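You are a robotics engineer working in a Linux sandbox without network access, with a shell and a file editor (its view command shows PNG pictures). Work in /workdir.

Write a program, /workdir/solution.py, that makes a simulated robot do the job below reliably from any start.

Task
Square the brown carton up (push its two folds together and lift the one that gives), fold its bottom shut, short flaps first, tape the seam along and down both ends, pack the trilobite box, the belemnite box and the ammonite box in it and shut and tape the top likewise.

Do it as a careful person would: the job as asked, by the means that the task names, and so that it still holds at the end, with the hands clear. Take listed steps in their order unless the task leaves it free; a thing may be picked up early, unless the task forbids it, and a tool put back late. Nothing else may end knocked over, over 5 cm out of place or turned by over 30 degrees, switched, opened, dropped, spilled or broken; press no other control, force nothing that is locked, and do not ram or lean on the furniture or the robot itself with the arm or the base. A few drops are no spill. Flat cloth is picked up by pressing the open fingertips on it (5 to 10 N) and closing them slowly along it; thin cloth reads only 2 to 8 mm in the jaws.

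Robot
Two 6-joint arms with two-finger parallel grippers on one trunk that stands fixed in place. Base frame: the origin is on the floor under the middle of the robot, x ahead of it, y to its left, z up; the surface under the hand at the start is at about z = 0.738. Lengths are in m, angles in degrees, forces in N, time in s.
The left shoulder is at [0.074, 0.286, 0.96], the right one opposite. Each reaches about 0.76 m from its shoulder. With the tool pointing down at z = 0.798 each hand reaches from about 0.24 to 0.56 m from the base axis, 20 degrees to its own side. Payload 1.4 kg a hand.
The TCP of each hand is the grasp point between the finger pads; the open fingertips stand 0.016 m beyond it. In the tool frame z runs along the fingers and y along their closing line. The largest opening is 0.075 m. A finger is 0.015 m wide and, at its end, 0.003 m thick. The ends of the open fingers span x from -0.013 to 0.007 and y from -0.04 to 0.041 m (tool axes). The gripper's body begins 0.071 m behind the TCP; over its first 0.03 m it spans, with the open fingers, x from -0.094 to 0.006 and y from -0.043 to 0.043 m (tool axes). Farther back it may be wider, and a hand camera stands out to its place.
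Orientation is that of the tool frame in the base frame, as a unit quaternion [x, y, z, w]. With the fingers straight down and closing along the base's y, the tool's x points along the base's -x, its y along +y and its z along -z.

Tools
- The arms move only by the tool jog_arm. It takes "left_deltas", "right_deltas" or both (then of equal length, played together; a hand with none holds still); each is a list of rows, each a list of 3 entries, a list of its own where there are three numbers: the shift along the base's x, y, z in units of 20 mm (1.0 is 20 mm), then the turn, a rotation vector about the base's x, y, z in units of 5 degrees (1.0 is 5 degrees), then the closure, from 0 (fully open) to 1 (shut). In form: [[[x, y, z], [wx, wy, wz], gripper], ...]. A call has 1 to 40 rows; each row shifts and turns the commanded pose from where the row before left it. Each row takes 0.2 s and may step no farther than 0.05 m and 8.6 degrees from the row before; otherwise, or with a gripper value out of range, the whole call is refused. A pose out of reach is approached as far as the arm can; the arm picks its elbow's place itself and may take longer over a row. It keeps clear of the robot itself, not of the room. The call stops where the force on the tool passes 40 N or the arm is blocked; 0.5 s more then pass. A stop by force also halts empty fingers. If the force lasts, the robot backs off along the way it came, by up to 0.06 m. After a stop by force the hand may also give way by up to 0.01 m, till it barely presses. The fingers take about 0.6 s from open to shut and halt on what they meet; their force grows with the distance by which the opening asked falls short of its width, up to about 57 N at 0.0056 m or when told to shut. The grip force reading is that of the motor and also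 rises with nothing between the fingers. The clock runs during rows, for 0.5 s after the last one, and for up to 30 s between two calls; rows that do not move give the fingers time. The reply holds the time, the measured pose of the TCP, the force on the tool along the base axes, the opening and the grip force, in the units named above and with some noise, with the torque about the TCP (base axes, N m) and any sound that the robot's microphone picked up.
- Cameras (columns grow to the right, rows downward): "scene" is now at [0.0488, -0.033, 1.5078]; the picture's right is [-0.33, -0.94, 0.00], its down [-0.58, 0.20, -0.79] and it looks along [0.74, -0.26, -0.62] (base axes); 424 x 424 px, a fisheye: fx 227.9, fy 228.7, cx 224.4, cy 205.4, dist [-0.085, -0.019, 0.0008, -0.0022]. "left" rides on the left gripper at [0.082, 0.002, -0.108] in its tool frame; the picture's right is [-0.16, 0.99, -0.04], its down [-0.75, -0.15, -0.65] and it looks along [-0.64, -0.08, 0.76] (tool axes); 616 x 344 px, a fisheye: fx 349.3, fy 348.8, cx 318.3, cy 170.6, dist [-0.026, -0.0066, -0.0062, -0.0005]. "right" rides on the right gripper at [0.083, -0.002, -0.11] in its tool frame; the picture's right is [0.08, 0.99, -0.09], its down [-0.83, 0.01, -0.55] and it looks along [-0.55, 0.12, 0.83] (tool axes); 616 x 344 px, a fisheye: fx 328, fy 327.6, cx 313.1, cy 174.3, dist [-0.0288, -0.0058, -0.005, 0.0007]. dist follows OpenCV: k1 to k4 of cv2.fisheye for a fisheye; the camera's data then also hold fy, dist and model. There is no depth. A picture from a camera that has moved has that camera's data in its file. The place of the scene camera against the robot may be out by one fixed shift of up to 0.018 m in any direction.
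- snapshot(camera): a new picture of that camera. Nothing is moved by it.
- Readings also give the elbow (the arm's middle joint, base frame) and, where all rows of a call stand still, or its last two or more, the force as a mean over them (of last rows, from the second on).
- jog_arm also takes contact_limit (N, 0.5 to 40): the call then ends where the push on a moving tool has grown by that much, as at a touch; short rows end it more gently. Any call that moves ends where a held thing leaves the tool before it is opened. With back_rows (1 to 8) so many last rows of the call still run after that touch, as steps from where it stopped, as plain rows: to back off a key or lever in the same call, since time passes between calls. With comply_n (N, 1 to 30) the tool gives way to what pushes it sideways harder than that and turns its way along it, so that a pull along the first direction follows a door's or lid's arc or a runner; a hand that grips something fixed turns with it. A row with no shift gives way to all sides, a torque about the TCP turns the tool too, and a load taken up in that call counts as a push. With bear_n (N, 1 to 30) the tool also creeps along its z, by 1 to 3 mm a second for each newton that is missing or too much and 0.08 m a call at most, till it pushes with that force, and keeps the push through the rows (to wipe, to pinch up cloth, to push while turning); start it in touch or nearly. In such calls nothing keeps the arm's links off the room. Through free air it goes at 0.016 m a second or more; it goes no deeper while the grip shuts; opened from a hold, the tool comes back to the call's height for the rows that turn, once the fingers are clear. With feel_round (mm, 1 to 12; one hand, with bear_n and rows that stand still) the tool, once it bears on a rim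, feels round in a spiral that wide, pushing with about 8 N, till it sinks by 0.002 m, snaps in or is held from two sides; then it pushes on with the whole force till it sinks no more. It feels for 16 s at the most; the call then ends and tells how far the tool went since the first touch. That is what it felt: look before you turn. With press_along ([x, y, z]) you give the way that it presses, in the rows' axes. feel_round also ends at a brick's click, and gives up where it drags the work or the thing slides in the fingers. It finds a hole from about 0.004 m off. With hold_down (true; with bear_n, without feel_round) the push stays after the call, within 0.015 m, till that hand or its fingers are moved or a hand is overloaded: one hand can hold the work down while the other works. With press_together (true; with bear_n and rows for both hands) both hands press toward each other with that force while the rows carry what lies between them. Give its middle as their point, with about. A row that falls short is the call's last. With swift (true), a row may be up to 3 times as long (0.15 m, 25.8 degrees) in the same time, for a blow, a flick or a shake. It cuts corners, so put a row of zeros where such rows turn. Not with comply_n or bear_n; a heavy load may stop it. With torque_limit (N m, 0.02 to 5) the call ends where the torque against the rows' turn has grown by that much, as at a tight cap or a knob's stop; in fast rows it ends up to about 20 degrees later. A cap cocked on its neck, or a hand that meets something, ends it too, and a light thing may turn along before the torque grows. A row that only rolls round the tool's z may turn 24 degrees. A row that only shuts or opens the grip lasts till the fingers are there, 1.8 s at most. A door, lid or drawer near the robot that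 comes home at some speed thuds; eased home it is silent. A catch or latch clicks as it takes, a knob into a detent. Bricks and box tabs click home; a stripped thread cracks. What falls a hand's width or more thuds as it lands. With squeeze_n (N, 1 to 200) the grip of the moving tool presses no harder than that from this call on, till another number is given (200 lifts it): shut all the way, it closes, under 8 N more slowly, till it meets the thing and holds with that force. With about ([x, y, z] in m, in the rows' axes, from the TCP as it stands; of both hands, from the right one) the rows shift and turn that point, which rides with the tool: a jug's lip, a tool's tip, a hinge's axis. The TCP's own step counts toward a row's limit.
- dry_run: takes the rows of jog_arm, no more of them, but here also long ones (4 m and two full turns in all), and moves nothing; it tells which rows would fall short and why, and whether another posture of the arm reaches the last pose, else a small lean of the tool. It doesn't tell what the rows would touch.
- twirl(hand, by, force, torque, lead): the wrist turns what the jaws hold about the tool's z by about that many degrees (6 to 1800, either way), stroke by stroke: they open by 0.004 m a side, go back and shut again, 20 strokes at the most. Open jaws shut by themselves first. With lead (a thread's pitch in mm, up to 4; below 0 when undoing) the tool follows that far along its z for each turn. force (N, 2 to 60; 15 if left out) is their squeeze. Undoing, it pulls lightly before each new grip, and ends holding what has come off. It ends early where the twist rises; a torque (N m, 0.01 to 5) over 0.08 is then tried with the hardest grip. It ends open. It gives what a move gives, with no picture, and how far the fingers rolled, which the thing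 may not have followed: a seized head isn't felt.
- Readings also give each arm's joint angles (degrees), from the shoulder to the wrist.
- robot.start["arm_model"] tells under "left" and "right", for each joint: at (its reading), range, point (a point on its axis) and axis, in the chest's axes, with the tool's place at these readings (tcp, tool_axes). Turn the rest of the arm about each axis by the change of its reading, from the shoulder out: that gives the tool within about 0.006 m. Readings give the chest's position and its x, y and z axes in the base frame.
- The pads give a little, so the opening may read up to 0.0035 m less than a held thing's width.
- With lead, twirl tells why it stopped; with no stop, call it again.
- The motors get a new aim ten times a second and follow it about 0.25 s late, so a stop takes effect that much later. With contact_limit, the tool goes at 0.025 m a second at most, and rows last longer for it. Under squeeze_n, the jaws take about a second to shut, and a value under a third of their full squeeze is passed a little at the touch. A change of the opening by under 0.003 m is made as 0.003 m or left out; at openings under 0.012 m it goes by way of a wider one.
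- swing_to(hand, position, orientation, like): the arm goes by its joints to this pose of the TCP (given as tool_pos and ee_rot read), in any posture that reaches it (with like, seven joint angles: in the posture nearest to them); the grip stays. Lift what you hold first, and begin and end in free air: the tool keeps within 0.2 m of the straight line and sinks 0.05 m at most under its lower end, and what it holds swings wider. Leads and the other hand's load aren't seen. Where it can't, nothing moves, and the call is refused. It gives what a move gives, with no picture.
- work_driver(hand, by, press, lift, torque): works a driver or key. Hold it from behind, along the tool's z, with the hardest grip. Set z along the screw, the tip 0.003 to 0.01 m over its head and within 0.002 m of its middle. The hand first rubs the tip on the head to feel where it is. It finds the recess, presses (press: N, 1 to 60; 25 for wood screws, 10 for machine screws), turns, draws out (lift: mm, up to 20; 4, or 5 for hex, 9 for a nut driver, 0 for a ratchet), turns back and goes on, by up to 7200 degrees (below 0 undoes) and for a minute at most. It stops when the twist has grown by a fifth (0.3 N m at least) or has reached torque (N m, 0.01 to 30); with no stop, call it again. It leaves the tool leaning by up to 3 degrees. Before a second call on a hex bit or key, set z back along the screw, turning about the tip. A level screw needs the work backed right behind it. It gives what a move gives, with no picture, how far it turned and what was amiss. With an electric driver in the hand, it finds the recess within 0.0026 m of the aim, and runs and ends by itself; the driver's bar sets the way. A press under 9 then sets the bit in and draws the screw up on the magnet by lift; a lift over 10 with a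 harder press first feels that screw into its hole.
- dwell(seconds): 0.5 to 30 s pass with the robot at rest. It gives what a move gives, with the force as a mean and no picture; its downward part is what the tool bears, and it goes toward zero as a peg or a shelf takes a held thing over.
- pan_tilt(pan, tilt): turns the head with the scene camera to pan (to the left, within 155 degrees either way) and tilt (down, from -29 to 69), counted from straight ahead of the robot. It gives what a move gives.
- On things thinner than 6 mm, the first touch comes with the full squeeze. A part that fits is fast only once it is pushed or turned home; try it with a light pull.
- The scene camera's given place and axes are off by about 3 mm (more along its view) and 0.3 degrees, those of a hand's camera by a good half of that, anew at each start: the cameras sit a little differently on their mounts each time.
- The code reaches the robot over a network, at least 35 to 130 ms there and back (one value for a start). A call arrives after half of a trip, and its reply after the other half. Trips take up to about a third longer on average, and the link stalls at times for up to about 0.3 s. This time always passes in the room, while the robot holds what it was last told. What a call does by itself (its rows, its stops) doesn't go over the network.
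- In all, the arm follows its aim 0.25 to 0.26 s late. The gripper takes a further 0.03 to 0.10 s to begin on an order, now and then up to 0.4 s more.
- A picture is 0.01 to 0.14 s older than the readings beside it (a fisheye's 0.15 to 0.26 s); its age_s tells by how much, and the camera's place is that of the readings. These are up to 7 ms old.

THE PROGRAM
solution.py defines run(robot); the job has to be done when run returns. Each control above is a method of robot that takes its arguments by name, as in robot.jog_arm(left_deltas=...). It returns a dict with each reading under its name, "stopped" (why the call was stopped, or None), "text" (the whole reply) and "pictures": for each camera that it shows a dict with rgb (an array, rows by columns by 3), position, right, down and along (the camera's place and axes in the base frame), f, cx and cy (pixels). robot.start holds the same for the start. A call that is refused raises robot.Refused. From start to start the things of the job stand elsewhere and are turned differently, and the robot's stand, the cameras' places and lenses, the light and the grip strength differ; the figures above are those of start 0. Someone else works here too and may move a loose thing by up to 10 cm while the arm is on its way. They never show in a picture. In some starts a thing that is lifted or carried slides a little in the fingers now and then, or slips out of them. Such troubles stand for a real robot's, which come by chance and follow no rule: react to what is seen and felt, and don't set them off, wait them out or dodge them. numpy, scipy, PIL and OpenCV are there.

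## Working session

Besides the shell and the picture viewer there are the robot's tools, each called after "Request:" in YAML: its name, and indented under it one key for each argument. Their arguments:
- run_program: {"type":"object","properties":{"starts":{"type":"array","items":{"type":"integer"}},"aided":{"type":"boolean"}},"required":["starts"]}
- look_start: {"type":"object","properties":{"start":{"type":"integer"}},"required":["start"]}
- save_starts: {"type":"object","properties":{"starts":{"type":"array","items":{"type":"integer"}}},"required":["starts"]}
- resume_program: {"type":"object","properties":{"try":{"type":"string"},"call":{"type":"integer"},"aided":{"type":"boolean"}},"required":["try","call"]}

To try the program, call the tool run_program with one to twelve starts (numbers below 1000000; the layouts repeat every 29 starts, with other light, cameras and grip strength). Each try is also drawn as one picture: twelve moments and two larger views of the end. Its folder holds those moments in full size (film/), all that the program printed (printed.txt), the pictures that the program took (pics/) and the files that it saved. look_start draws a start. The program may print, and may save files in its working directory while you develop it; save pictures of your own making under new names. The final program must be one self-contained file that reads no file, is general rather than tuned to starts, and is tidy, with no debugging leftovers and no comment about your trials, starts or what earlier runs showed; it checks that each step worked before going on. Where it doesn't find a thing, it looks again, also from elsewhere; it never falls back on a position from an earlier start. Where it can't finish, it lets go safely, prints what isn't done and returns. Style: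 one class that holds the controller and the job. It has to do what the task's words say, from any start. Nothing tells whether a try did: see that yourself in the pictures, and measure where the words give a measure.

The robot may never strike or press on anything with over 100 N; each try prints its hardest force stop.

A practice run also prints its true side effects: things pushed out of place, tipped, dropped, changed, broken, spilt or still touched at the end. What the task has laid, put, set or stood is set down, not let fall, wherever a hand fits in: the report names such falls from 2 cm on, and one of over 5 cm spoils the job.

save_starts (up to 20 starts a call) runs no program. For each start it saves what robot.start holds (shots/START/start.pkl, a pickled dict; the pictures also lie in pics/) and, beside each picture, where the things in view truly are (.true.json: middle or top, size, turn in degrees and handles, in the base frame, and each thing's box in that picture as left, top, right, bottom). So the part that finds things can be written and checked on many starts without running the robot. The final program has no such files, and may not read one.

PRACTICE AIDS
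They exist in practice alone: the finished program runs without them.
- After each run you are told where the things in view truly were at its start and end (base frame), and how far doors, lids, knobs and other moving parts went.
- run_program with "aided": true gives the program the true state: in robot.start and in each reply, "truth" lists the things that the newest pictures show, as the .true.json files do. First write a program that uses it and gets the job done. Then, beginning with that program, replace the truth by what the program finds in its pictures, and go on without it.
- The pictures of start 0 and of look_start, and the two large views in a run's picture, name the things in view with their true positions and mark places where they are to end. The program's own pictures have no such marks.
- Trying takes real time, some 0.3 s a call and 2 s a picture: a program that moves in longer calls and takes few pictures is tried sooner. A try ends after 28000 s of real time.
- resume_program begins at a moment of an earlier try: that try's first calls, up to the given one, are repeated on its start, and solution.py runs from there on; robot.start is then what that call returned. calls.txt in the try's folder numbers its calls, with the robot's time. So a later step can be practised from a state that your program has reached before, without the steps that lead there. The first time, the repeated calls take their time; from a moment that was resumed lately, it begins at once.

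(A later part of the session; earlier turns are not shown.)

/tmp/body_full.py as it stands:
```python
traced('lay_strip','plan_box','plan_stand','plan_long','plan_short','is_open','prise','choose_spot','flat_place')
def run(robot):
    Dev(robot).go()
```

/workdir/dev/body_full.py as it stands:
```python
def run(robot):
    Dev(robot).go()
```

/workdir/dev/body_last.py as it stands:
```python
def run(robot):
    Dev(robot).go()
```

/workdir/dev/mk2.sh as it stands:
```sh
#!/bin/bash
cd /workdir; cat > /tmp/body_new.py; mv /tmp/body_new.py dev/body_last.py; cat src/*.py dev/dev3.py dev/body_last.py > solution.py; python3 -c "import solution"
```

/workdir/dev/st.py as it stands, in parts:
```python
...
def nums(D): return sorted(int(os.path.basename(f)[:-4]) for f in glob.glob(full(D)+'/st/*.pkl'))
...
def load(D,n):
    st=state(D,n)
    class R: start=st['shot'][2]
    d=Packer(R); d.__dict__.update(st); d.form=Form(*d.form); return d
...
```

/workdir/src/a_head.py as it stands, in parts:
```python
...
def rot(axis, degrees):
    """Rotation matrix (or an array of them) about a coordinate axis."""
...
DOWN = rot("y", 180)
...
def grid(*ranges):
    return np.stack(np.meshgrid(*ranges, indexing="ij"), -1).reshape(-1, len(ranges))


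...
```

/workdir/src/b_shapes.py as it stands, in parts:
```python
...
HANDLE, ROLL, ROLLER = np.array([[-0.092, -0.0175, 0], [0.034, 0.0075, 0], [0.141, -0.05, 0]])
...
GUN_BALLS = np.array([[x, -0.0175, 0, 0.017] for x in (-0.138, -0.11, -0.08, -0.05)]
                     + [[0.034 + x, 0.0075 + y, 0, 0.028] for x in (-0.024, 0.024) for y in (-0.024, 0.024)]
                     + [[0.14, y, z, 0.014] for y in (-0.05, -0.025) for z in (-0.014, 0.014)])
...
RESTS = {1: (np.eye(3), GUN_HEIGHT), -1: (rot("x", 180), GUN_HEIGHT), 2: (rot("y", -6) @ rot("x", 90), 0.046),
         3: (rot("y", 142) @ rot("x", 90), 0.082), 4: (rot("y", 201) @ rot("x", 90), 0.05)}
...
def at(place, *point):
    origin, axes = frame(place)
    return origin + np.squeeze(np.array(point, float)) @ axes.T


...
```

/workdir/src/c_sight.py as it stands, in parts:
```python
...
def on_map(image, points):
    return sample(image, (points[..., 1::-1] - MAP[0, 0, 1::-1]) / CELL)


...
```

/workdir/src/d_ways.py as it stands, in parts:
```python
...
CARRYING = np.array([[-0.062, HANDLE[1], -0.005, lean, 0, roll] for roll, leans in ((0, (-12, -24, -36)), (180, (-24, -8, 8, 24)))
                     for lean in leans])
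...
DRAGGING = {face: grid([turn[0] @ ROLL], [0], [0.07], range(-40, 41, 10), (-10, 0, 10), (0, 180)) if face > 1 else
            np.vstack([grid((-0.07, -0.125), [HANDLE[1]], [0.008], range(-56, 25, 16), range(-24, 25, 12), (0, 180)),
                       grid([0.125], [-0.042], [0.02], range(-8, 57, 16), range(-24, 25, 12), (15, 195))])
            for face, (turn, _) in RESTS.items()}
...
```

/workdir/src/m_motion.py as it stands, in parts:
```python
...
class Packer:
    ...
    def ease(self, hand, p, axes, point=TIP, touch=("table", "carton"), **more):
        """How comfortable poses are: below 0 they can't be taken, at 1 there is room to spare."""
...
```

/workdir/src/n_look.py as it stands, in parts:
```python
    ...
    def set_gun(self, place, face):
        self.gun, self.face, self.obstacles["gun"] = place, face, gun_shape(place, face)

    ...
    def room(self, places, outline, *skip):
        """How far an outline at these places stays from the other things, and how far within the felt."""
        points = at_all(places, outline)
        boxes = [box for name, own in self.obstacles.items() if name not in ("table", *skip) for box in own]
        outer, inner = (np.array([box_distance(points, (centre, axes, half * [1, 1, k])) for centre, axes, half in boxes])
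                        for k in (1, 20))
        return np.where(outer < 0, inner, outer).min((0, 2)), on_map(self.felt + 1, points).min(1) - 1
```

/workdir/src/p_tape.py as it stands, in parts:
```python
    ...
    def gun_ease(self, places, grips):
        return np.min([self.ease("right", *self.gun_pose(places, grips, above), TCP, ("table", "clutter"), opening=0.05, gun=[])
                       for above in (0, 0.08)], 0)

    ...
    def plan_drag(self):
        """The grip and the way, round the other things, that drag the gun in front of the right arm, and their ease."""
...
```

View /tmp/a.png

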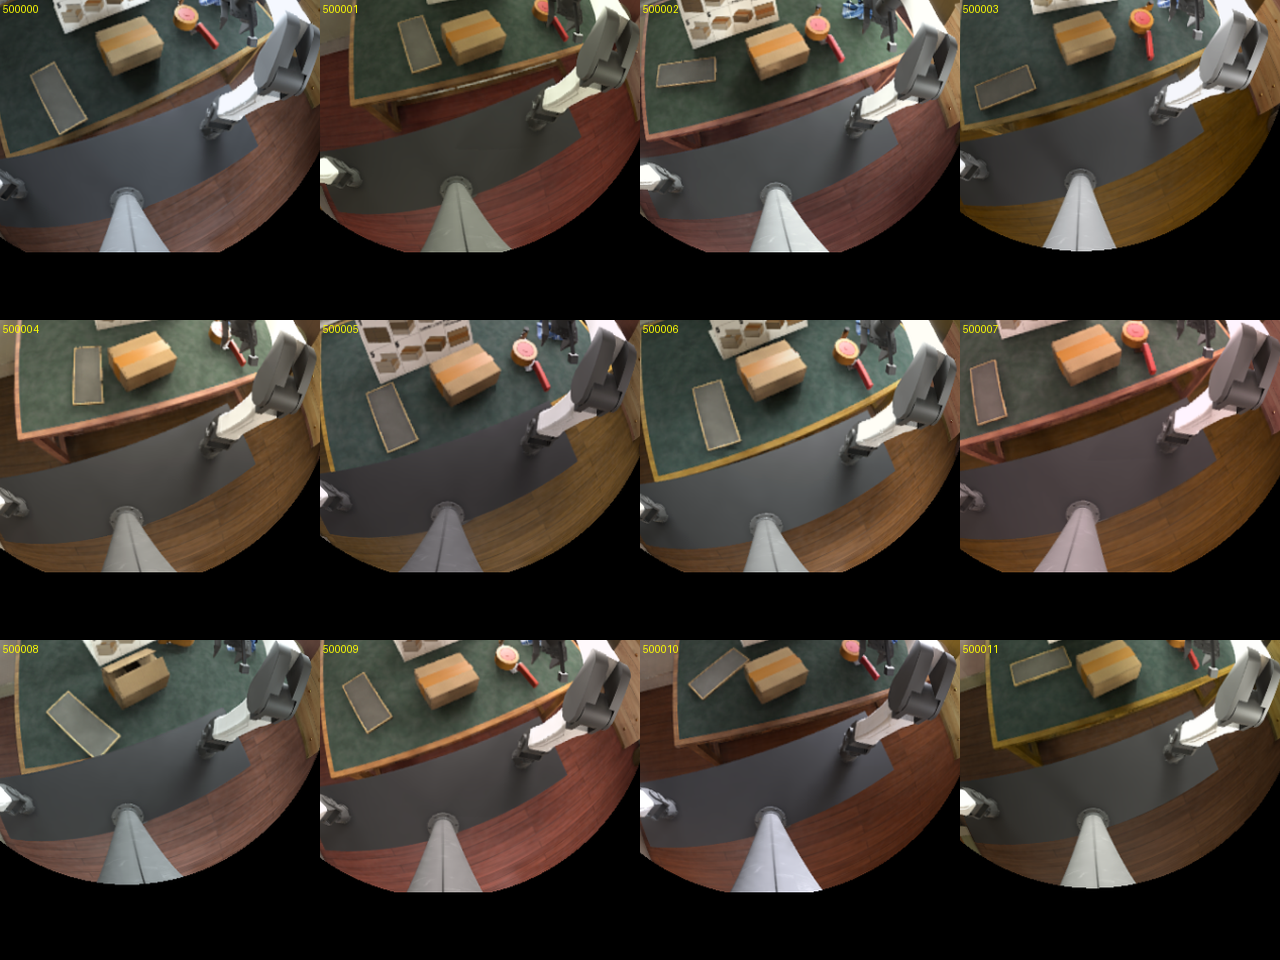

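```bash
cd /workdir && cat dev/st.py; cat dev/py dev/re; ls -d runs/10[6-9]_* runs/11[01]_* | tr '\n' ' '; sed -n '/def ease/,/^    def [a-z_]*(.*$/p' src/m_motion.py; grep -n "def " src/m_motion.py src/n_look.py
```

```text
import sys,glob,pickle,os; sys.path[:0]=['/workdir','/workdir/dev']
from solution import *
import solution as S
def tile(ims,cols):
    h=max(i.shape[0] for i in ims); w=max(i.shape[1] for i in ims)
    W=np.zeros((-(-len(ims)//cols)*h,cols*w,3),np.uint8)
    for k,i in enumerate(ims): W[k//cols*h:k//cols*h+i.shape[0],k%cols*w:k%cols*w+i.shape[1]]=np.clip(i,0,255)
    return W
def show(ims,cols): cv2.imwrite('/tmp/a.png',tile(ims,cols)[...,::-1])
def full(D): return D if '/' in D else sorted(glob.glob(f'/workdir/runs/{D}*' if len(D)==3 else f'/workdir/runs/*{D}'))[-1]
def nums(D): return sorted(int(os.path.basename(f)[:-4]) for f in glob.glob(full(D)+'/st/*.pkl'))
def state(D,n): return pickle.load(open(f'{full(D)}/st/{n}.pkl','rb'))
def load(D,n):
    st=state(D,n)
    class R: start=st['shot'][2]
    d=Packer(R); d.__dict__.update(st); d.form=Form(*d.form); return d
def view(d,st): d.reading=st['shot'][2]; return d.prepare(*st['shot'][:2])
#!/bin/bash
cd /workdir; PYTHONPATH=$PYTHONPATH:/workdir/dev OMP_NUM_THREADS=1 OPENBLAS_NUM_THREADS=1 python3 "$@"
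#!/bin/bash
cd /workdir; cat src/*.py dev/dev3.py dev/body_last.py > solution.py; python3 -c "import solution"
runs/106_start2900 runs/106_start2905 runs/106_start2906 runs/106_start2907 runs/106_start2909 runs/106_start2916 runs/106_start2919 runs/106_start2921 runs/107_start2901 runs/107_start2902 runs/107_start2903 runs/107_start2904 runs/107_start2908 runs/107_start2910 runs/107_start2911 runs/107_start2912 runs/107_start2913 runs/107_start2914 runs/107_start2915 runs/108_start2912 runs/109_start2914 runs/110_start2914 runs/111_start2917 runs/111_start2918 runs/111_start2920 runs/111_start2922 runs/111_start2923 runs/111_start2924 runs/111_start2925 runs/111_start2926 runs/111_start2927 runs/111_start2928     def ease(self, hand, p, axes, point=TIP, touch=("table", "carton"), **more):
        """How comfortable poses are: below 0 they can't be taken, at 1 there is room to spare."""
        p = p - axes @ point
        axes = np.broadcast_to(axes, p.shape + (3,))
        ease = np.minimum(self.margin(hand, p, axes) / 15, 1)
        able = ease > -0.5
        if able.any():
            room = np.min(list(self.gaps(hand, p[able], axes[able], touch=touch, **more).values()), 0)
            ease[able] = np.minimum(ease[able], room / 0.025)
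        ease[~able] -= 5
        for position, turn in self.barred:
            ease -= 0.4 * (np.linalg.norm(p - position, axis=-1) < 0.09) * ((axes * turn).sum((-1, -2)) > 2.97)
        return ease

    def stance(self, hand, positions, liked, point=TIP, **more):
src/m_motion.py:10:    def __init__(self, robot):
src/m_motion.py:31:    def call(self, name, **arguments):
src/m_motion.py:37:    def joints(self, hand):
src/m_motion.py:40:    def width(self, hand):
src/m_motion.py:43:    def torques(self, hand, q, push=TCP, point=TIP):
src/m_motion.py:54:    def true_pose(self, hand, q):
src/m_motion.py:58:    def pose(self, hand, point=TCP):
src/m_motion.py:63:    def aimed(self, hand, point=TCP):
src/m_motion.py:67:    def resync(self, hand):
src/m_motion.py:72:    def recover(self, hand):
src/m_motion.py:81:    def margin(self, hand, p, axes, point=TCP):
src/m_motion.py:85:    def balls(self, hand, p, axes, opening):
src/m_motion.py:89:    def gaps(self, hand, p, axes, opening=0.0, other=False, touch=(), close=3, **instead):
src/m_motion.py:104:    def ease(self, hand, p, axes, point=TIP, touch=("table", "carton"), **more):
src/m_motion.py:118:    def stance(self, hand, positions, liked, point=TIP, **more):
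src/m_motion.py:124:    def reachable(self, hand, p, axes, point):
src/m_motion.py:132:    def wanted_joints(self, hand, aim):
src/m_motion.py:138:    def bows(self, hand, *ends):
src/m_motion.py:152:    def route(self, hand, p, axes, other):
src/m_motion.py:171:    def command(self, hand, aim):
src/m_motion.py:180:    def play(self, paths, **options):
src/m_motion.py:208:    def sweep(self, stops, point=TIP, step=0.03, turn=6.0, **options):
src/m_motion.py:222:    def move(self, hand, *stops, **options):
src/m_motion.py:225:    def nudge(self, hand, by, push=TCP, point=TIP, **options):
src/m_motion.py:229:    def travel(self, goals, point=TIP):
src/m_motion.py:243:    def rest(self, *hands, out=35):
src/m_motion.py:248:    def jaws(self, hand, opening, **options):
src/m_motion.py:252:    def miss(self, hand, point=TIP):
src/m_motion.py:255:    def settle(self, *hands, point=TIP, within=0.0015, tries=3):
src/n_look.py:4:    def look(self, camera="scene"):
src/n_look.py:9:    def prepare(self, camera, picture):
src/n_look.py:33:    def set_camera(self, view):
src/n_look.py:41:    def places(self, step=0.02, turns=range(0, 360, 15), near=None, reach=0.13):
src/n_look.py:46:    def table_top(self, view):
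src/n_look.py:52:    def on_table(self, view, places):
src/n_look.py:55:    def cover(self, view, *names):
src/n_look.py:59:    def spot_flat(self, view):
src/n_look.py:66:    def spot_gun(self, view):
src/n_look.py:77:    def spot_stray_gun(self, view, faces):
src/n_look.py:96:    def spot_hub(self, view):
src/n_look.py:106:    def spot_leaflet(self, view):
src/n_look.py:114:    def spot_board(self, view):
src/n_look.py:122:    def spot_clutter(self, view):
src/n_look.py:135:    def spot_boxes(self, view, centre, reach, step):
src/n_look.py:145:    def spot_fallen_box(self, view, name, places):
src/n_look.py:163:    def vantages(self, hand, target, count):
src/n_look.py:180:    def calibrate(self, views, place):
src/n_look.py:184:        def misfit(guess):
src/n_look.py:208:    def take_stock(self, view):
src/n_look.py:237:    def survey(self):
src/n_look.py:257:    def set_carton(self, place, **changes):
src/n_look.py:261:    def set_gun(self, place, face):
src/n_look.py:264:    def set_box(self, name, place):
src/n_look.py:267:    def match(self, view, place, form):
src/n_look.py:280:    def track(self, view=None, **changes):
src/n_look.py:293:    def is_open(self, view):
src/n_look.py:298:    def stripe(self, view, line):
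src/n_look.py:305:    def room(self, places, outline, *skip):
```

```bash
cd /workdir && cat src/m_motion.py
```

```text
class Trouble(Exception):
    """A step could not be done."""


class Slip(Trouble):
    """A thing has slipped out of the fingers."""


class Packer:
    def __init__(self, robot):
        self.robot = robot
        self.reading = robot.start
        self.offset = {hand: np.zeros(6) for hand in SIDE}
        self.shift = {hand: np.zeros(3) for hand in SIDE}
        self.load = {hand: (0.0, TCP) for hand in SIDE}
        self.closure = {hand: 0.0 for hand in SIDE}
        self.cargo = {hand: () for hand in SIDE}
        self.bracket = {hand: np.zeros(3) for hand in SIDE}
        self.obstacles = {"stand": BODY}
        self.sight, self.table, self.brown, self.light = np.zeros(3), 0.74, 0.35, 0.6
        self.form = Form("flat", UPENDED, (0, 0, 0, 0), 0.0)
        self.carton = self.gun = self.green = self.felt = self.bare = self.backdrop = None
        self.spot = self.parking = self.gun_home = None
        self.face, self.boxes, self.taken, self.slots = 1, {}, {}, list(SLOTS)
        self.sent, self.goal, self.slack, self.aim, self.barred = {}, {}, {}, {}, []
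        for hand in SIDE:
            self.resync(hand)

    # ------------------------------------------------------------------ motion

    def call(self, name, **arguments):
        reply = getattr(self.robot, name)(**arguments)
        if "left_tool_pos" in reply:
            self.reading = reply
        return reply

    def joints(self, hand):
        return np.delete(np.array(self.reading[hand + "_joint angles"], float), 2)

    def width(self, hand):
        return self.reading[hand + "_grip_width"]

    def torques(self, hand, q, push=TCP, point=TIP):
        """Joint torques from the arm's own weight, and from its load and its push at a point of the tool."""
        p, axes, points, hinges = forward(hand, q)
        centres = np.array([points[1:3].mean(0), points[2:4].mean(0), points[4], points[4] + 0.035 * axes[:, 2],
                            p + axes @ [-0.04, 0, -0.09]])
        weights = np.triu(np.ones((6, 6)))[:, 1:] * [12.8, 9.8, 4.4, 3.4, 7.4]
        own = np.cross(weights @ centres - weights.sum(1)[:, None] * points, -Z)
        weight, centre = self.load[hand]
        outer = np.cross(p + axes @ centre - points, -weight * Z) - np.cross(p + axes @ point - points, push)
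        return (own * hinges).sum(1), (outer * hinges).sum(1)

    def true_pose(self, hand, q):
        p, axes = forward(hand, q + self.offset[hand] + FLEX * sum(self.torques(hand, q)))[:2]
        return p + self.shift[hand], axes

    def pose(self, hand, point=TCP):
        """Where a point of the tool truly is, and the tool's axes."""
        p, axes = self.true_pose(hand, self.joints(hand))
        return p + axes @ point, axes

    def aimed(self, hand, point=TCP):
        p, axes = self.aim[hand][:2]
        return p + axes @ point, axes

    def resync(self, hand):
        self.sent[hand] = np.array(self.reading[hand + "_tool_pos"]), from_quaternion(self.reading[hand + "_ee_rot"])
        self.goal[hand], self.slack[hand] = self.joints(hand), np.zeros(6)
        self.aim[hand] = (*self.pose(hand), np.zeros(3), TIP)

    def recover(self, hand):
        """After a stop the commanded pose isn't known: command the pose in which the hand is."""
        self.resync(hand)
        try:
            self.call("swing_to", hand=hand, position=list(self.reading[hand + "_tool_pos"]),
                      orientation=list(self.reading[hand + "_ee_rot"]), like=list(self.reading[hand + "_joint angles"]))
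        except self.robot.Refused:
            pass

    def margin(self, hand, p, axes, point=TCP):
        """Degrees left to the nearest joint limit in these poses."""
        return joint_margin(inverse(hand, p - axes @ point - self.shift[hand], axes) - self.offset[hand])

    def balls(self, hand, p, axes, opening):
        centres, radii = arm_balls(hand, p - self.shift[hand], axes, opening, self.cargo[hand])
        return centres + self.shift[hand], radii

    def gaps(self, hand, p, axes, opening=0.0, other=False, touch=(), close=3, **instead):
        """The arm's room in these poses to the obstacles and the other arm. The fingertips may come closer, and touch some."""
        centres, radii = self.balls(hand, p, axes, opening)
        worth = np.clip(0.12 / np.linalg.norm(centres - (p + axes @ TIP)[..., None, :], axis=-1), 1, close)
        room = {}
        for name, boxes in {**self.obstacles, **instead}.items():
            if boxes:
                gaps = (np.min([box_distance(centres, box) for box in boxes], 0) - radii) * worth
                room[name] = gaps[..., 8 * (name in touch):].min(-1)
        if other:
            theirs, sizes = self.balls(MATE[hand], *other[:2], self.width(MATE[hand]))
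            apart = (centres ** 2).sum(-1)[..., None] - 2 * centres @ theirs.T + (theirs ** 2).sum(-1)
            room["arm"] = (np.sqrt(np.abs(apart)) - radii[:, None] - sizes).min((-1, -2))
        return room

    def ease(self, hand, p, axes, point=TIP, touch=("table", "carton"), **more):
        """How comfortable poses are: below 0 they can't be taken, at 1 there is room to spare."""
        p = p - axes @ point
        axes = np.broadcast_to(axes, p.shape + (3,))
        ease = np.minimum(self.margin(hand, p, axes) / 15, 1)
        able = ease > -0.5
        if able.any():
            room = np.min(list(self.gaps(hand, p[able], axes[able], touch=touch, **more).values()), 0)
            ease[able] = np.minimum(ease[able], room / 0.025)
        ease[~able] -= 5
        for position, turn in self.barred:
            ease -= 0.4 * (np.linalg.norm(p - position, axis=-1) < 0.09) * ((axes * turn).sum((-1, -2)) > 2.97)
        return ease

    def stance(self, hand, positions, liked, point=TIP, **more):
        """The tool axes, near those that are liked, in which all these positions are easiest; and that ease."""
        ease = self.ease(hand, np.array(positions)[:, None], TILTS @ liked, point, **more).min(0)
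        best = np.argmax(np.minimum(ease, 0.25 + ease / 4) - TILTED / 70)
        return TILTS[best] @ liked, ease[best]

    def reachable(self, hand, p, axes, point):
        """The axes, tilted no more than need be, with which a point of the tool gets to a position."""
        for _ in range(25):
            if self.margin(hand, p, axes, point) > 1.5:
                break
            axes = least(NUDGES @ axes, -self.margin(hand, p, NUDGES @ axes, point))
        return axes

    def wanted_joints(self, hand, aim):
        """The readings that belong to an aim, and how far the motors give under its forces."""
        q = inverse(hand, aim[0] - self.shift[hand], aim[1])
        own, outer = self.torques(hand, q, *aim[2:])
        return q - self.offset[hand] - FLEX * (own + outer), COMPLIANCE * outer

    def bows(self, hand, *ends):
        """Ever wider ways between two poses, by evenly turning joints, as positions and axes."""
        t, top = np.linspace(0, np.pi, 37)[:, None], max(p[2] for p, _ in ends)
        for level, rise, back in BOWS:
            lifted = [np.r_[p[:2], max(p[2], top + level)] for p, _ in ends]
            q0, q1 = (inverse(hand, p - self.shift[hand], end[1]) for p, end in zip(lifted, ends))
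            plain, turns = map(np.array, zip(*[forward(hand, q)[:2] for q in q0 + (q1 - q0) * (1 - np.cos(t)) / 2]))
            bow = plain + self.shift[hand] + np.sin(t) * (rise * Z + back * unit((shoulder(hand) - plain) * [1, 1, 0]))
            path = np.vstack([np.linspace(ends[0][0], bow[0], 5, False), bow, np.linspace(bow[-1], ends[1][0], 6)[1:]])
            turns = np.vstack([[ends[0][1]] * 5, turns, [ends[1][1]] * 5])
            yaw, bend = (inverse(hand, path - self.shift[hand], turns) - self.offset[hand]).T[[0, 3]]
            relief = np.minimum(0.7 * lack(np.max([*bend[[0, -1]], JOINT_HIGH[3] - 10]), bend), 40)
            yield path, rot("z", SIDE[hand] * yaw) @ rot("y", -relief) @ rot("z", -SIDE[hand] * yaw) @ turns

    def route(self, hand, p, axes, other):
        """Aims that lead to a pose in a bow that clears the obstacles."""
        opening, options = max(self.width(hand), (1 - self.closure[hand]) * OPENING), []
        for path, turns in self.bows(hand, self.aim[hand][:2], (p, axes)):
            room = np.array([*self.gaps(hand, path, turns, opening, other, close=1.4).values(),
                             self.margin(hand, path, turns) / 200 + 0.012])
            wanted = np.min([room[:, end, None] + np.linalg.norm(path - path[end], axis=1) / 8 for end in (0, -1)], 0)
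            options.append(((np.minimum(wanted, 0.035) - room).max() + len(options) / 4000, path, turns))
            if options[-1][0] < 0.008:
                break
        _, path, turns = min(options, key=lambda option: option[0])
        q = inverse(hand, path - self.shift[hand], turns)
        spins = [np.linalg.norm(turn_of(b @ a.T)) for a, b in zip(turns, turns[1:])]
        rows = np.max([np.linalg.norm(np.diff(path, axis=0), axis=1) * 175, spins, np.abs(np.diff(q, axis=0)).max(1)], 0)
        rows = np.r_[0, np.cumsum(rows + 1e-6)] / (5 if self.load[hand][0] else 6.7)
        t = np.linspace(0, 1, int(rows[-1]) + 3)[1:]
        q = np.transpose([np.interp((t - np.sin(2 * np.pi * t) / 25) * rows[-1], rows, joint) for joint in q.T])
        return [(p + self.shift[hand], axes, TCP, TIP) for p, axes in (forward(hand, row)[:2] for row in q)]

    def command(self, hand, aim):
        """The pose to send for an aim: past it by what the joints give and by their friction."""
        q, give = self.wanted_joints(hand, aim)
        goal = q - give / max(1, np.abs(give).max() / 18)
        change = goal - self.goal[hand]
        self.slack[hand] += np.minimum(np.abs(change) / 0.25, 1) * (np.sign(change) * FRICTION - self.slack[hand])
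        self.goal[hand], self.aim[hand] = goal, aim
        return forward(hand, np.clip(goal + self.slack[hand], JOINT_LOW, JOINT_HIGH))[:2]

    def play(self, paths, **options):
        """Run the hands' aims together; False if the robot stopped short."""
        rows = {hand: [] for hand in paths}
        for i in range(max(map(len, paths.values()))):
            steps = {}
            for hand, path in paths.items():
                p, axes = self.command(hand, path[min(i, len(path) - 1)])
                steps[hand] = (p - self.sent[hand][0]) / 0.02, turn_of(axes @ self.sent[hand][1].T) / 5
                self.sent[hand] = p, axes
            parts = int(max(max(np.linalg.norm(d) / 2.45, np.linalg.norm(w) / 1.69) for d, w in steps.values())) + 1
            for hand, (d, w) in steps.items():
                rows[hand] += [[(d / parts).tolist(), (w / parts).tolist(), float(self.closure[hand])]] * parts
        for i in range(0, len(rows[hand]), 40):
            reply = self.call("jog_arm", **{hand + "_deltas": rows[hand][i:i + 40] for hand in paths}, **options)
            short = SIDE if reply["stopped"] else paths if any("out of reach" in key for key in reply) else ()
            pressing = {hand: [self.aim[hand]] for hand in short if hand not in paths and self.aim[hand][2].any()}
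            for hand in short:
                self.recover(hand)
            if pressing:
                self.play(pressing)
            for hand, (name, width, _) in self.taken.items():
                if self.width(hand) < 0.6 * width or "left the tool" in str(reply["stopped"]):
                    self.let_go(hand, OPENING)
                    raise Slip(f"the {name} slips out of the fingers")
            if short:
                return False
        return True

    def sweep(self, stops, point=TIP, step=0.03, turn=6.0, **options):
        """Lead a point of each hand's tool straight through its (position, axes[, push]) stops, the hands in step."""
        paths = {hand: [self.aim[hand]] for hand in stops}
        for together in zip(*stops.values()):
            starts = [(p + axes @ point, axes, push) for p, axes, push, _ in (path[-1] for path in paths.values())]
            legs = np.array([[stop[0] - p, turn_of(stop[1] @ axes.T), (stop[2] if len(stop) > 2 else TCP) - push]
                             for stop, (p, axes, push) in zip(together, starts)])
            count = int((np.linalg.norm(legs, axis=-1) / [step, turn, 3]).max() - 1e-6) + 1
            for t in np.arange(1, count + 1) / count:
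                for hand, (p, axes, push), (shift, spin, more) in zip(paths, starts, legs * t):
                    axes = self.reachable(hand, p + shift, turn_by(spin) @ axes, point)
                    paths[hand].append((p + shift - axes @ point, axes, push + more, point))
        return self.play({hand: path[1:] for hand, path in paths.items()}, **options)

    def move(self, hand, *stops, **options):
        return self.sweep({hand: stops}, **options)

    def nudge(self, hand, by, push=TCP, point=TIP, **options):
        p, axes = self.aimed(hand, point)
        return self.move(hand, (p + by, axes, push), point=point, **options)

    def travel(self, goals, point=TIP):
        """Take a point of each hand's tool through free air to a position, with these axes."""
        goals = {hand: (p, self.reachable(hand, p, axes, point)) for hand, (p, axes) in goals.items()}
        for within in (0.018, 0.03, 0.03):
            paths = {hand: self.route(hand, p - axes @ point, axes, len(goals) == 1 and self.aim[MATE[hand]])
                     for hand, (p, axes) in goals.items()}
            if self.play(paths) and all(np.linalg.norm(self.miss(hand)) < within for hand in goals):
                return
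            for hand in goals:
                self.recover(hand)
                self.nudge(hand, 0.04 * Z)
        self.barred += goals.values()
        raise Trouble("the arm's way is blocked")

    def rest(self, *hands, out=35):
        """Take hands to the side, out of the scene camera's way."""
        self.travel({hand: (shoulder(hand) + rot("z", -out * SIDE[hand]) @ [0.27, 0, 0.03],
                            rot("z", -out * SIDE[hand]) @ rot("y", -15) @ DOWN) for hand in hands})

    def jaws(self, hand, opening, **options):
        self.closure[hand] = float(np.clip(1 - opening / OPENING, 0, 1))
        self.play({hand: [self.aim[hand]]}, **options)

    def miss(self, hand, point=TIP):
        return self.pose(hand, point)[0] - self.aimed(hand, point)[0]

    def settle(self, *hands, point=TIP, within=0.0015, tries=3):
        """Work off what friction leaves between aim and pose, in free air."""
        for _ in range(tries):
            late = [hand for hand in hands if np.linalg.norm(self.miss(hand, point)) > within]
            if not late:
                return
            for hand in late:
                error = self.wanted_joints(hand, self.aim[hand])[0] - self.joints(hand)
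                slack = self.slack[hand]
                onward = np.where(error * slack > 0, slack + error * [1, 1, 1, 0.6, 0.6, 0.6], np.sign(error) * FRICTION * 0.8)
                self.slack[hand] = np.where(np.abs(error) > [0.1, 0.1, 0.12, 0.2, 0.2, 0.4], np.clip(onward, -3, 3), slack)
            self.play({hand: [self.aim[hand]] for hand in late})
```

```bash
cd /workdir && dev/mk2.sh < dev/body_full.py && cat dev/gl && for r in runs/09[4-9]_* runs/10*_* runs/11[01]_*; do grep -a -A12 -E "left the tool|== drop" $r/log.txt 2>/dev/null | grep -a -E "left the tool|== drop|find_gun| gun " | grep -a -A1 -E "left the tool|== drop" | grep -a " gun " | cut -c1-110 | sed "s|^|${r#runs/} |"; done | head -80; cat dev/dev3.py | head -80
```

```text
#!/bin/bash
# gun log of a run
grep -E '^==|TROUBLE|note|^!|STOP|MARGIN|clo=|(topple_gun<|jaws<|drag_gun<|#).*gun=' /workdir/runs/$1*/log.txt | sed -E 's/ q\[[^]]*\]//; s/NEAR ..r:gun.: -[0-9]+.//; s/([0-9]\.[0-9]{3})[0-9]+/\1/g; s/,0?\.?7[345][0-9],/,/g; s/_gun//g; s/  +/ /g; s/\b0\././g' | grep -v "plan_carry.* -[0-9][0-9.]*) \|let_go\|turn_over\|note hub.* \.9" | cut -c1-120
095_start2041   note gun [0.437,-0.595,0.733,61] 0.7152246 -1
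096_start2040   note gun [0.413,-0.583,0.74,139] 0.8300396 -1
096_start2040   note gun [0.411,-0.583,0.74,138] 0.840932 -1
096_start2040   note gun [0.525,-0.641,0.74,282] 0.7557578 4
097_start2041   note gun [0.696,-0.471,0.733,138] 0.89717275 1
097_start2041   note gun [0.659,-0.464,0.733,144] 0.8107963 1
097_start2041   note gun [0.644,-0.431,0.733,173] 0.78331125 1
097_start2041   note gun [0.641,-0.417,0.733,182.5] 0.6610359 1
097_start2041   note gun [0.636,-0.421,0.733,187] 0.6806884 1
100_start2041   note gun [0.53,-0.636,0.733,285.5] 0.80021274 4
100_start2041   note gun [0.684,-0.552,0.733,76] 0.62597704 -1
100_start2041   note gun [0.514,-0.555,0.733,255] 1.0769194 4
100_start2041   note gun [0.496,-0.559,0.733,257] 1.0825326 4
100_start2041   note gun [0.535,-0.628,0.733,184] 0.83764803 -1
100_start2041 TROUBLE the gun slips out of the fingers
101_start2034   note gun [0.481,-0.634,0.729,24] 0.77076286 1
106_start2906   note gun [0.359,-0.686,0.741,12] 0.77154404 1
107_start2903   note gun [0.5,-0.608,0.731,2] 1.1163974 1
107_start2913   note gun [0.528,-0.542,0.734,30.5] 1.095006 1
107_start2914   note gun [0.608,-0.619,0.733,284] 1.0817618 4
111_start2923   note gun [0.388,-0.622,0.733,34] 1.0660988 1


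import pickle, glob, time, sys
A=np.array
def r3(v,n=3): return str(np.round(np.asarray(v,float),n).tolist()).replace('.0,',',').replace('.0]',']').replace(', ',',').replace('-0,','0,').replace('-0]','0]')
def mm(p): p=A(p,float); return r3(np.r_[p[:3]*1e3,p[3:]],0).replace(',nan','')
class Dev(Packer):
    SKIP=('robot','reading','logf','recf','steps')
    def __init__(s,robot,run=None,n=None):
        s.n=0; s.truth={}; s.extra=''
        super().__init__(robot)
        if run: s.__dict__.update(pickle.load(open(glob.glob(f'/workdir/runs/{run}*/st/{n}.pkl')[0],'rb')))
        s.form=Form(*s.form); s.obstacles['stand']=BODY; s.logf=open('log.txt','w'); import os; os.makedirs('st',exist_ok=True)
        for t in robot.start.get('truth') or []: s.truth[t['name']]=dict(t,n=s.n)
    def log(s,*a): print(*a,file=s.logf,flush=True)
    def peek(s,camera='scene'): s.call('snapshot',camera=camera)
    def note(s,*a): s.log('  note',*[('%.3g'%v if isinstance(v,float) else r3(v) if isinstance(v,np.ndarray) else v) for v in a])
    def track(s,*a,**k):
        old=s.carton; r=super().track(*a,**k); t=s.true_carton() if s.truth else None
        s.log('  seen',mm(s.carton[:2]),'%.0f'%s.carton[3],'moved %.0f'%(r*1e3),'sk%.0f'%s.form.skew*int(abs(s.form.skew)>4.5),'q%.2f'%s.q,'' if t is None else 'err'+mm((s.carton-t[:4])[:2])+'%.0f'%wrap(s.carton[3]-t[3],180)); return r
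    def match(s,*a):
        r=super().match(*a); s.q=r[2]; return r
    def go(s,first=0,last=99):
        def logged(i,name,f):
            s.log('==',i,name,'call',s.n); s.began=s.n; s.step=i
            try: f()
            except (Trouble,s.robot.Refused) as e: s.log('TROUBLE',e); raise
            s.peek()
            if i==S[-1][0]: s.log('== DONE')
        S=list(enumerate(Packer.steps(s)))[first:last+1]; s.steps=lambda:[(name,partial(logged,i,name,f)) for i,(name,f) in S]
        try: s.work()
        except Exception as e:
            import traceback; s.log('TROUBLE crash',traceback.format_exc()[-500:].replace('\n',' '))
    def force(s,h,point=None):
        q=s.joints(h); point=s.aim[h][3] if point is None else point; t0=s.torques(h,q,TCP,point)[1]
        J=np.transpose([s.torques(h,q,e,point)[1]-t0 for e in np.eye(3)])*COMPLIANCE[:,None]
        return np.linalg.lstsq(J,q-s.goal[h]-COMPLIANCE*t0,rcond=None)[0]
    def where(s):
        f=sys._getframe(2); o=[]
        while f:
            if f.f_code.co_name not in('sweep','move','nudge','<lambda>','<listcomp>','call','play','look','run','<module>','wrapped') and 'self' in f.f_locals and f.f_locals['self'] is s: o.append(f.f_code.co_name)
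            f=f.f_back
        return '<'.join(o[:2])
    def call(s,name,**a):
        r=super().call(name,**a); s.n+=1
        for t in r.get('truth') or []: s.truth[t['name']]=dict(t,n=s.n)
        if name=='snapshot':
            st={k:v for k,v in s.__dict__.items() if k not in s.SKIP}; st['form']=tuple(s.form)
            if name=='snapshot':
                c=a['camera']; d=r['pictures'][c]; st['shot']=(c,d,{k:v for k,v in s.reading.items() if k not in('pictures','text','truth')},s.where())
                cv2.imwrite(f'v{s.n:03d}_{c}.png',d['rgb'][...,::-1]); s.log('  #',s.n,c,s.change())
            pickle.dump(st,open(f'st/{s.n}.pkl','wb'))
        if name=='swing_to': s.log('  SWING',s.n,a['hand'],r.get('stopped'))
        if name=='jog_arm':
            ex=' '.join(k[:24]+':'+str(v)[:60] for k,v in r.items() if not k.startswith(('left_','right_','chest','head','left joints','right joints')) and k not in('t','text','truth','pictures','stopped') and v and 'so far' not in k and 'stopped' not in k)
            s.extra=ex
            if r['stopped']: s.log('  STOP',r['stopped'][10:130],r.get('heard') or '')
        return r
    def play(s,paths,**o):
        aims={h:p[-1] for h,p in paths.items()}; warn={}
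        for h,p in paths.items():
            P,R=A([a[0] for a in p]),A([a[1] for a in p]); m=s.margin(h,P,R).min()
            if m<0: warn[h[0]+':MARGIN']=round(m)
            for k,g in s.gaps(h,P,R,max(s.width(h)*bool(s.load[h][0]),(1-s.closure[h])*.075),len(paths)==1 and s.aim[MATE[h]],('table','carton','gun')).items():
                if g.min()<0 and (k!='carton' or 'travel' in s.where()): warn[h[0]+':'+k]=round(g.min()*1e3)
        ok=super().play(paths,**o)
        if warn: s.extra+=' NEAR '+str(warn)
        s.log(s.n,f"t{s.reading['t']:.0f}",s.where(),' | '.join(f"{h[0]} {mm(s.pose(h,a[3])[0])} e{mm(s.pose(h,a[3])[0]-a[0]-a[1]@a[3])}{' F'+r3(s.force(h),0) if np.any(a[2]) else ''} w{s.width(h)*1e3:.0f} q{r3(s.joints(h),0)}" for h,a in aims.items()),s.extra+s.change())
        return ok
    def true_carton(s):
        T=s.truth; n=max(t.get('n',0) for t in T.values()); c=T['brown carton']; F={k[13:]:A(t['centre']) for k,t in T.items() if t.get('n',0)==n and k.startswith('brown') and 'centre' in t}
        P=[(F[a]+F[b])/2 for a,b in(('','back wall'),('left wall','right wall'),*[(f'{i} {e} flap',f'{j} {e} flap') for e in('top','bottom') for i,j in(('left','right'),('front','back'))]) if a in F and b in F]
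        return np.r_[P[0] if P else [np.nan]*3,[wrap(c['yaw']+90),c['tilt']] if '' in F else [np.nan]*2]
    def change(s):
        T=s.truth
        if 'brown carton' not in T: return ''
        now={'C':mm(s.true_carton()),**{''.join(w[0] for w in k.split()[2:]):'%.0f'%(t['now']+1e-3) for k,t in T.items() if 'now' in t and 'back wall' not in k and 'right wall' not in k}}
        now.update({k.split()[-1][:3] if 'box' not in k else k[:3]:mm(np.r_[t['centre'],t.get('yaw',0),t.get('tilt',0)]) for k,t in T.items() if 'brown' not in k and 'centre' in t})
        now={k:v.replace('-0','0') for k,v in now.items()}; old=getattr(s,'shown',now); s.shown=now
        return ''.join(f' {k}={v}' for k,v in now.items() if old.get(k,v)!=v)
```

```bash
cd /workdir && sed -n '/def gun_pose/,/def gun_ease/p' src/p_tape.py; sed -n '/def room/,$p;/def spot_stray_gun/,/def spot_hub/p;/def places/,/def spot_flat/p' src/n_look.py; sed -n '/^def arm_balls/,/^def [b-z]/p' src/a_head.py; grep -n -A8 "^HAND\|^FINGER" src/*.py | head -40; grep -n "^== " runs/106_start2919/log.txt
```

```text
    def gun_pose(self, place, grip, above=0.0):
        """The pose for a grip; where the side plate is on top, the handle is taken farther back."""
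        turn, spot = (rot("z", place[..., 3]), grip[..., :3] * [1, self.face, 1]
                      - 0.018 * X * (self.face < 0) * (grip[..., :1] < 0))
        return (place[..., :3] + (turn @ spot[..., None])[..., 0] + (GUN_HEIGHT + above) * Z,
                turn @ rot("x", grip[..., 4]) @ rot("y", grip[..., 3]) @ DOWN @ rot("z", np.sign(self.face) * grip[..., 5]))

    def gun_ease(self, places, grips):
    def places(self, step=0.02, turns=range(0, 360, 15), near=None, reach=0.13):
        """Places to search: all over the table, or near one."""
        low, high = ([0.2, -0.85], [0.72, 0.42]) if near is None else (near[:2] - reach, near[:2] + reach)
        return grid(np.arange(low[0], high[0], step), np.arange(low[1], high[1], step), [self.table], turns)

    def table_top(self, view):
        """A map of how far the felt reaches, also under the things."""
        felt = sample(view["felt"] * view["clear"], project(view, MAP + self.table * Z)) > 0.5
        felt = cv2.medianBlur(felt.astype(np.uint8), 13)
        return cv2.fillConvexPoly(felt, cv2.convexHull(cv2.findNonZero(felt)), 1)

    def on_table(self, view, places):
        return places[on_map(cv2.erode(self.table_top(view), np.ones((13, 13))), places) > 0.5]

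    def cover(self, view, *names):
        """The part of a view that these things cover."""
        return silhouette(view, [box for name in names for box in self.obstacles.get(name, [])])

    def spot_flat(self, view):
    def spot_stray_gun(self, view, faces):
        """The same for a gun that rests in one of these ways where bare felt was seen before; and in which."""
        others = self.cover(view, "carton", *self.boxes)
        free = self.bare * view["clear"] * (1 - spread(others, 9))
        thing = np.max([view["card"], view["red"], view["glare"], ramp(view["tint"][..., 0], 0.2, 0.6) * (1 - view["felt"])], 0)
        weights = np.minimum(2 * thing - 1, free) * view["clear"]
        middle = ground(view, cv2.minMaxLoc(cv2.GaussianBlur((view["card"] + thing) * free, (0, 0), 8))[3], self.table + 0.04)
        guesses = []
        for face in faces:
            for way in range(0, 360, 45):
                place, score = fit(view, weights, lambda p: gun_shape(p, face, GUN + PLATE),
                                   np.r_[(middle - rot("z", way) @ RESTS[face][0] @ ROLL)[:2], self.table, way],
                                   [0.016, 0.016, 0, 16])
                guesses.append((place, score
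                                + cv2.mean(view["red"] * free, silhouette(view, gun_shape(place, face, GUN[:1])))[0] / 10, face))
        place, score, face = max(guesses, key=lambda guess: guess[1])
        return place, score / 2 + cv2.mean(weights / 2 + view["card"] * free / 3,
                                           silhouette(view, gun_shape(place, face)))[0], face

    def spot_hub(self, view):
    def room(self, places, outline, *skip):
        """How far an outline at these places stays from the other things, and how far within the felt."""
        points = at_all(places, outline)
        boxes = [box for name, own in self.obstacles.items() if name not in ("table", *skip) for box in own]
        outer, inner = (np.array([box_distance(points, (centre, axes, half * [1, 1, k])) for centre, axes, half in boxes])
                        for k in (1, 20))
        return np.where(outer < 0, inner, outer).min((0, 2)), on_map(self.felt + 1, points).min(1) - 1
def arm_balls(hand, p, axes, opening=0.0, cargo=()):
    """Centres and radii of balls that fill the hand and the forearm in these poses; the fingertips come first."""
    q = inverse(hand, p, axes)
    finger = FINGER_BALLS + [0, opening / 2, 0, 0]
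    balls = np.vstack([np.stack([finger, finger * [1, -1, 1, 1]], 1).reshape(-1, 4), HAND_BALLS, *cargo])
    plane = rot("z", SIDE[hand] * q[..., 0])
    link = plane @ rot("y", q[..., 1:4].sum(-1) - 90)
    knuckle = p - axes @ HAND
    wrist = knuckle - WRIST * link[..., 0]
    elbow = shoulder(hand) + 0.02 * plane[..., 0] + (plane @ rot("y", q[..., 1]))[..., 2] * UPPER_ARM
    arm = np.stack([knuckle + 0.06 * link[..., 2]] + [wrist + (elbow - wrist) * k for k in (0, 0.25, 0.5, 0.75, 1)], -2)
    return (np.concatenate([p[..., None, :] + balls[:, :3] @ np.swapaxes(axes, -1, -2), arm], -2),
            np.r_[balls[:, 3], [0.04] * 6])


def box_distance(points, box):
src/a_head.py:21:HAND = np.array([0.044, 0.0, 0.1663])
src/a_head.py-22-JOINT_LOW = np.array([-120, -40, 28, -85, 8, -116.0])
src/a_head.py-23-JOINT_HIGH = np.array([120, 112, 170, 85, 172, 116.0])
src/a_head.py-24-COMPLIANCE = np.array([0.72, 0.72, 0.72, 5.7, 5.7, 5.7])
src/a_head.py-25-FLEX = np.array([0.0, 0.06, 0.15, 0.45, 0.9, 0.9])
src/a_head.py-26-FRICTION = np.array([0.45, 1.1, 0.75, 0.75, 0.8, 0.6])
src/a_head.py-27-TIP = np.array([-0.003, 0.0, 0.016])
src/a_head.py-28-TCP = np.zeros(3)
src/a_head.py-29-CAMERA, GAZE = np.array([[0.082, 0.0, -0.109], [-0.582, 0.0, 0.813]])
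--
src/a_head.py:111:FINGER_BALLS = np.array([[-9, 1, 12, 3], [3, 1, 12, 3], [-22, 3, -5, 6], [1, 3, -5, 6], [-38, 7, -25, 10],
src/a_head.py-112-                         [-20, 7, -25, 10], [-2, 7, -25, 10], [-52, 11, -43, 13], [-28, 11, -43, 13],
src/a_head.py-113-                         [-4, 11, -43, 13], [-83, 12, -56, 12]]) / 1000
src/a_head.py:114:HAND_BALLS = np.array([[x, y, -76, 15] for x in (-81, -44, -7) for y in (-31, 0, 31)]
src/a_head.py-115-                      + [[-44, 0, z, 31] for z in (-110, -140, -170)]
src/a_head.py-116-                      + [[x, 0, -124, 6] for x in (0, 25, 50)] + [[87, y, -120, 18] for y in (-8, 8)]) / 1000
src/a_head.py-117-STAND = (np.array([0.0, 0.0, 0.828]), np.eye(3), np.array([0.175, 0.46, 0.028]))
src/a_head.py-118-BODY = [STAND, (1.2 * Z, np.eye(3), np.array([0.105, 0.1, 0.36]))] + [
src/a_head.py-119-    (shoulder(hand), np.eye(3), np.array([0.052, 0.052, 0.09])) for hand in SIDE]
src/a_head.py-120-
src/a_head.py-121-
src/a_head.py-122-def arm_balls(hand, p, axes, opening=0.0, cargo=()):
--
src/b_shapes.py:10:HANDLE, ROLL, ROLLER = np.array([[-0.092, -0.0175, 0], [0.034, 0.0075, 0], [0.141, -0.05, 0]])
src/b_shapes.py-11-GUN = [(HANDLE, np.eye(3), np.array([0.062, 0.011, 0.016])),
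src/b_shapes.py-12-       (np.array([0.105, -0.037, 0]), rot("z", -10), np.array([0.047, 0.016, 0.025]))] + [
src/b_shapes.py-13-    (ROLL, rot("z", turn), np.array([0.052, 0.0215, 0.025])) for turn in (0, 45, 90, 135)]
src/b_shapes.py-14-PLATE = [(np.array([0.02, -0.004, -0.027]), np.eye(3), np.array([0.064, 0.03, 0.001])),
src/b_shapes.py-15-         (np.array([0.103, -0.018, -0.027]), rot("z", -42), np.array([0.05, 0.014, 0.001]))]
src/b_shapes.py-16-RED_PARTS = [(HANDLE, np.eye(3), np.array([0.062, 0.01, 0.016]))] + [
src/b_shapes.py-17-    (ROLL + 0.026 * Z, rot("z", turn), np.array([0.0365, 0.0098, 0.0002])) for turn in range(0, 180, 30)]
src/b_shapes.py-18-GUN_BALLS = np.array([[x, -0.0175, 0, 0.017] for x in (-0.138, -0.11, -0.08, -0.05)]
--
src/d_ways.py:4:HANDY = np.array([0.37, -0.57])
src/d_ways.py-5-# From this difference in tint on, the seam counts as taped.
src/d_ways.py-6-TAPED = 0.2
src/d_ways.py-7-# Where two fingertips squeeze the carton, by its posture or the height of its rim: half its size along x and y, height, force.
src/d_ways.py-8-HUGS = {"flat": (0.095, 0.14, 0.011, 4), "lying": (0, LONG / 2 + CARD, 0.03, 3.5),
src/d_ways.py-9-        UPENDED: (SHORT / 2 + CARD, LONG / 2 + CARD, 0.088, 3.5), UPRIGHT: (SHORT / 2 + CARD, LONG / 2 + CARD, 0.07, 6)}
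src/d_ways.py-10-# A squeezing hand's twist, pitch, lean and roll, and the share of the carton's turn that it leaves out.
1:== 0 finding the things call 0
23:== 1 making room call 30
45:== 2 squaring the carton up call 48
78:== 3 turning its bottom up call 73
107:== 4 folding the bottom call 90
171:== 5 taping the bottom from one end call 138
214:== 6 taping the bottom from the other end call 177
286:== 7 tipping the carton over call 238
303:== 8 standing it upright call 247
332:== 9 packing the trilobite box call 264
360:== 10 packing the belemnite box call 289
403:== 11 packing the ammonite box call 329
449:== 12 folding the top call 372
513:== 13 taping the top from one end call 420
558:== 14 taping the top from the other end call 460
629:== 15 putting the tape gun back call 519
649:== DONE
```

```bash
cd /workdir && cat > dev/t_reach.py <<'E'
from st import *
D=sys.argv[1]; N=[n for n in nums(D) if n>=int(sys.argv[2])][0]
d=load(D,N); print(N,d.carton,d.obstacles['leaflet'][0][0],[k for k in d.obstacles], d.obstacles['clutter'][0][0])
def rake(d,gun):
    middle=at(gun,RESTS[d.face][0]@ROLL*[1,1,0]+0.054*Z)
    R=grid(range(-150,61,15),range(10,51,10))
    turn=rot('z',R[:,0]); axes=turn@rot('y',-R[:,1])@DOWN
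    P=np.array([0.007,0,-0.012])
    return np.min([d.ease('right',middle+k*turn[...,0]+up*Z,axes,P,(),opening=0.07,close=2,**o) for k,up,o in((0.06,0,{}),(0.06,0.05,{}),(-0.02,0,{'gun':[]}))],0).max()
for face in(1,-1):
    print('face',face,' cells: grip/rake-or-grip/possible')
    for x in np.arange(.72,.29,-.05):
        row=[]
        for y in np.arange(-.33,-.86,-.065):
            a=b=c=0
            for yaw in range(0,360,40):
                gun=np.r_[(np.array([x,y,0])-rot('z',yaw)@RESTS[face][0]@ROLL)[:2],d.table,yaw]; d.set_gun(gun,face)
                th,fe=d.room(gun[None],GUN_BALLS[:,:3]*[1,face,0]+.02*Z,'gun')
                if th[0]<-0.005 or on_map(d.felt+1,np.array([[x,y,0]]))[0]-1<0.0: continue
                c+=1; g=max(d.gun_ease(gun,CARRYING).max()-.1,d.gun_ease(gun,DRAGGING[face]).max())>-.2
                a+=g; b+=g or rake(d,gun)>0
            row.append(f'{a}{b}{c}' if c else ' . ')
        print('%.2f'%x,' '.join(row))
gun=np.array([.597,-.547,d.table,114]); d.set_gun(gun,1); print(d.gun_ease(gun,DRAGGING[1]).max(),d.plan_drag(),rake(d,gun))
E
time dev/py dev/t_reach.py 106_start2919 420
```

```text
420 [ 0.41625    -0.223       0.74626792 11.375     ] [ 0.67602681 -0.27508269  0.84126792] ['stand', 'carton', 'table', 'board', 'leaflet', 'clutter', 'gun'] [ 0.43208488 -0.83804716  0.76626792]
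face 1  cells: grip/rake-or-grip/possible
0.72  .   .   .   .  337 449 339 119 119
0.67  .   .   .   .  446 669 448 449 229
0.62  .   .   .  555 667 779 558 447 227
0.57 111 111 444 555 888 778 556 334 224
0.52 111 233 666 777 888 666 333  .  001
0.47 555 777 888 888 888 666  .   .   . 
0.42 777 999 999 999 888 555  .   .   . 
0.37 888 999 999 999 999 777 111  .   . 
0.32 999 777 999 999 888 888 555 333 333
face -1  cells: grip/rake-or-grip/possible
0.72  .   .   .   .  446 449 449 339 119
0.67  .   .   .   .  667 448 449 228 119
0.62  .   .   .  555 666 778 557 557 338
0.57  .  223 445 666 888 667 556 445 224
0.52 333 444 555 777 777 555 223  .   . 
0.47 334 677 888 999 888 555  .   .   . 
0.42 777 888 999 999 888 666  .   .   . 
0.37 888 888 999 999 888 777 222  .   . 
0.32 999 888 888 999 999 666 555 333 444
-0.15297843161954117 (array([ 1.25e-01, -4.20e-02,  2.00e-02,  5.60e+01, -2.40e+01,  1.95e+02]), array([[  0.59005428,  -0.62043821,   0.74626792, 114.        ],
       [  0.554637  ,  -0.62992825,   0.74626792, 114.        ],
       [  0.51637257,  -0.63302346,   0.74626792, 114.        ],
       [  0.47526097,  -0.62972385,   0.74626792, 114.        ]]), np.float64(-0.15297843161954117)) 0.6836475947542837
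real	0m7.591s
user	0m7.431s
sys	0m0.129s
```

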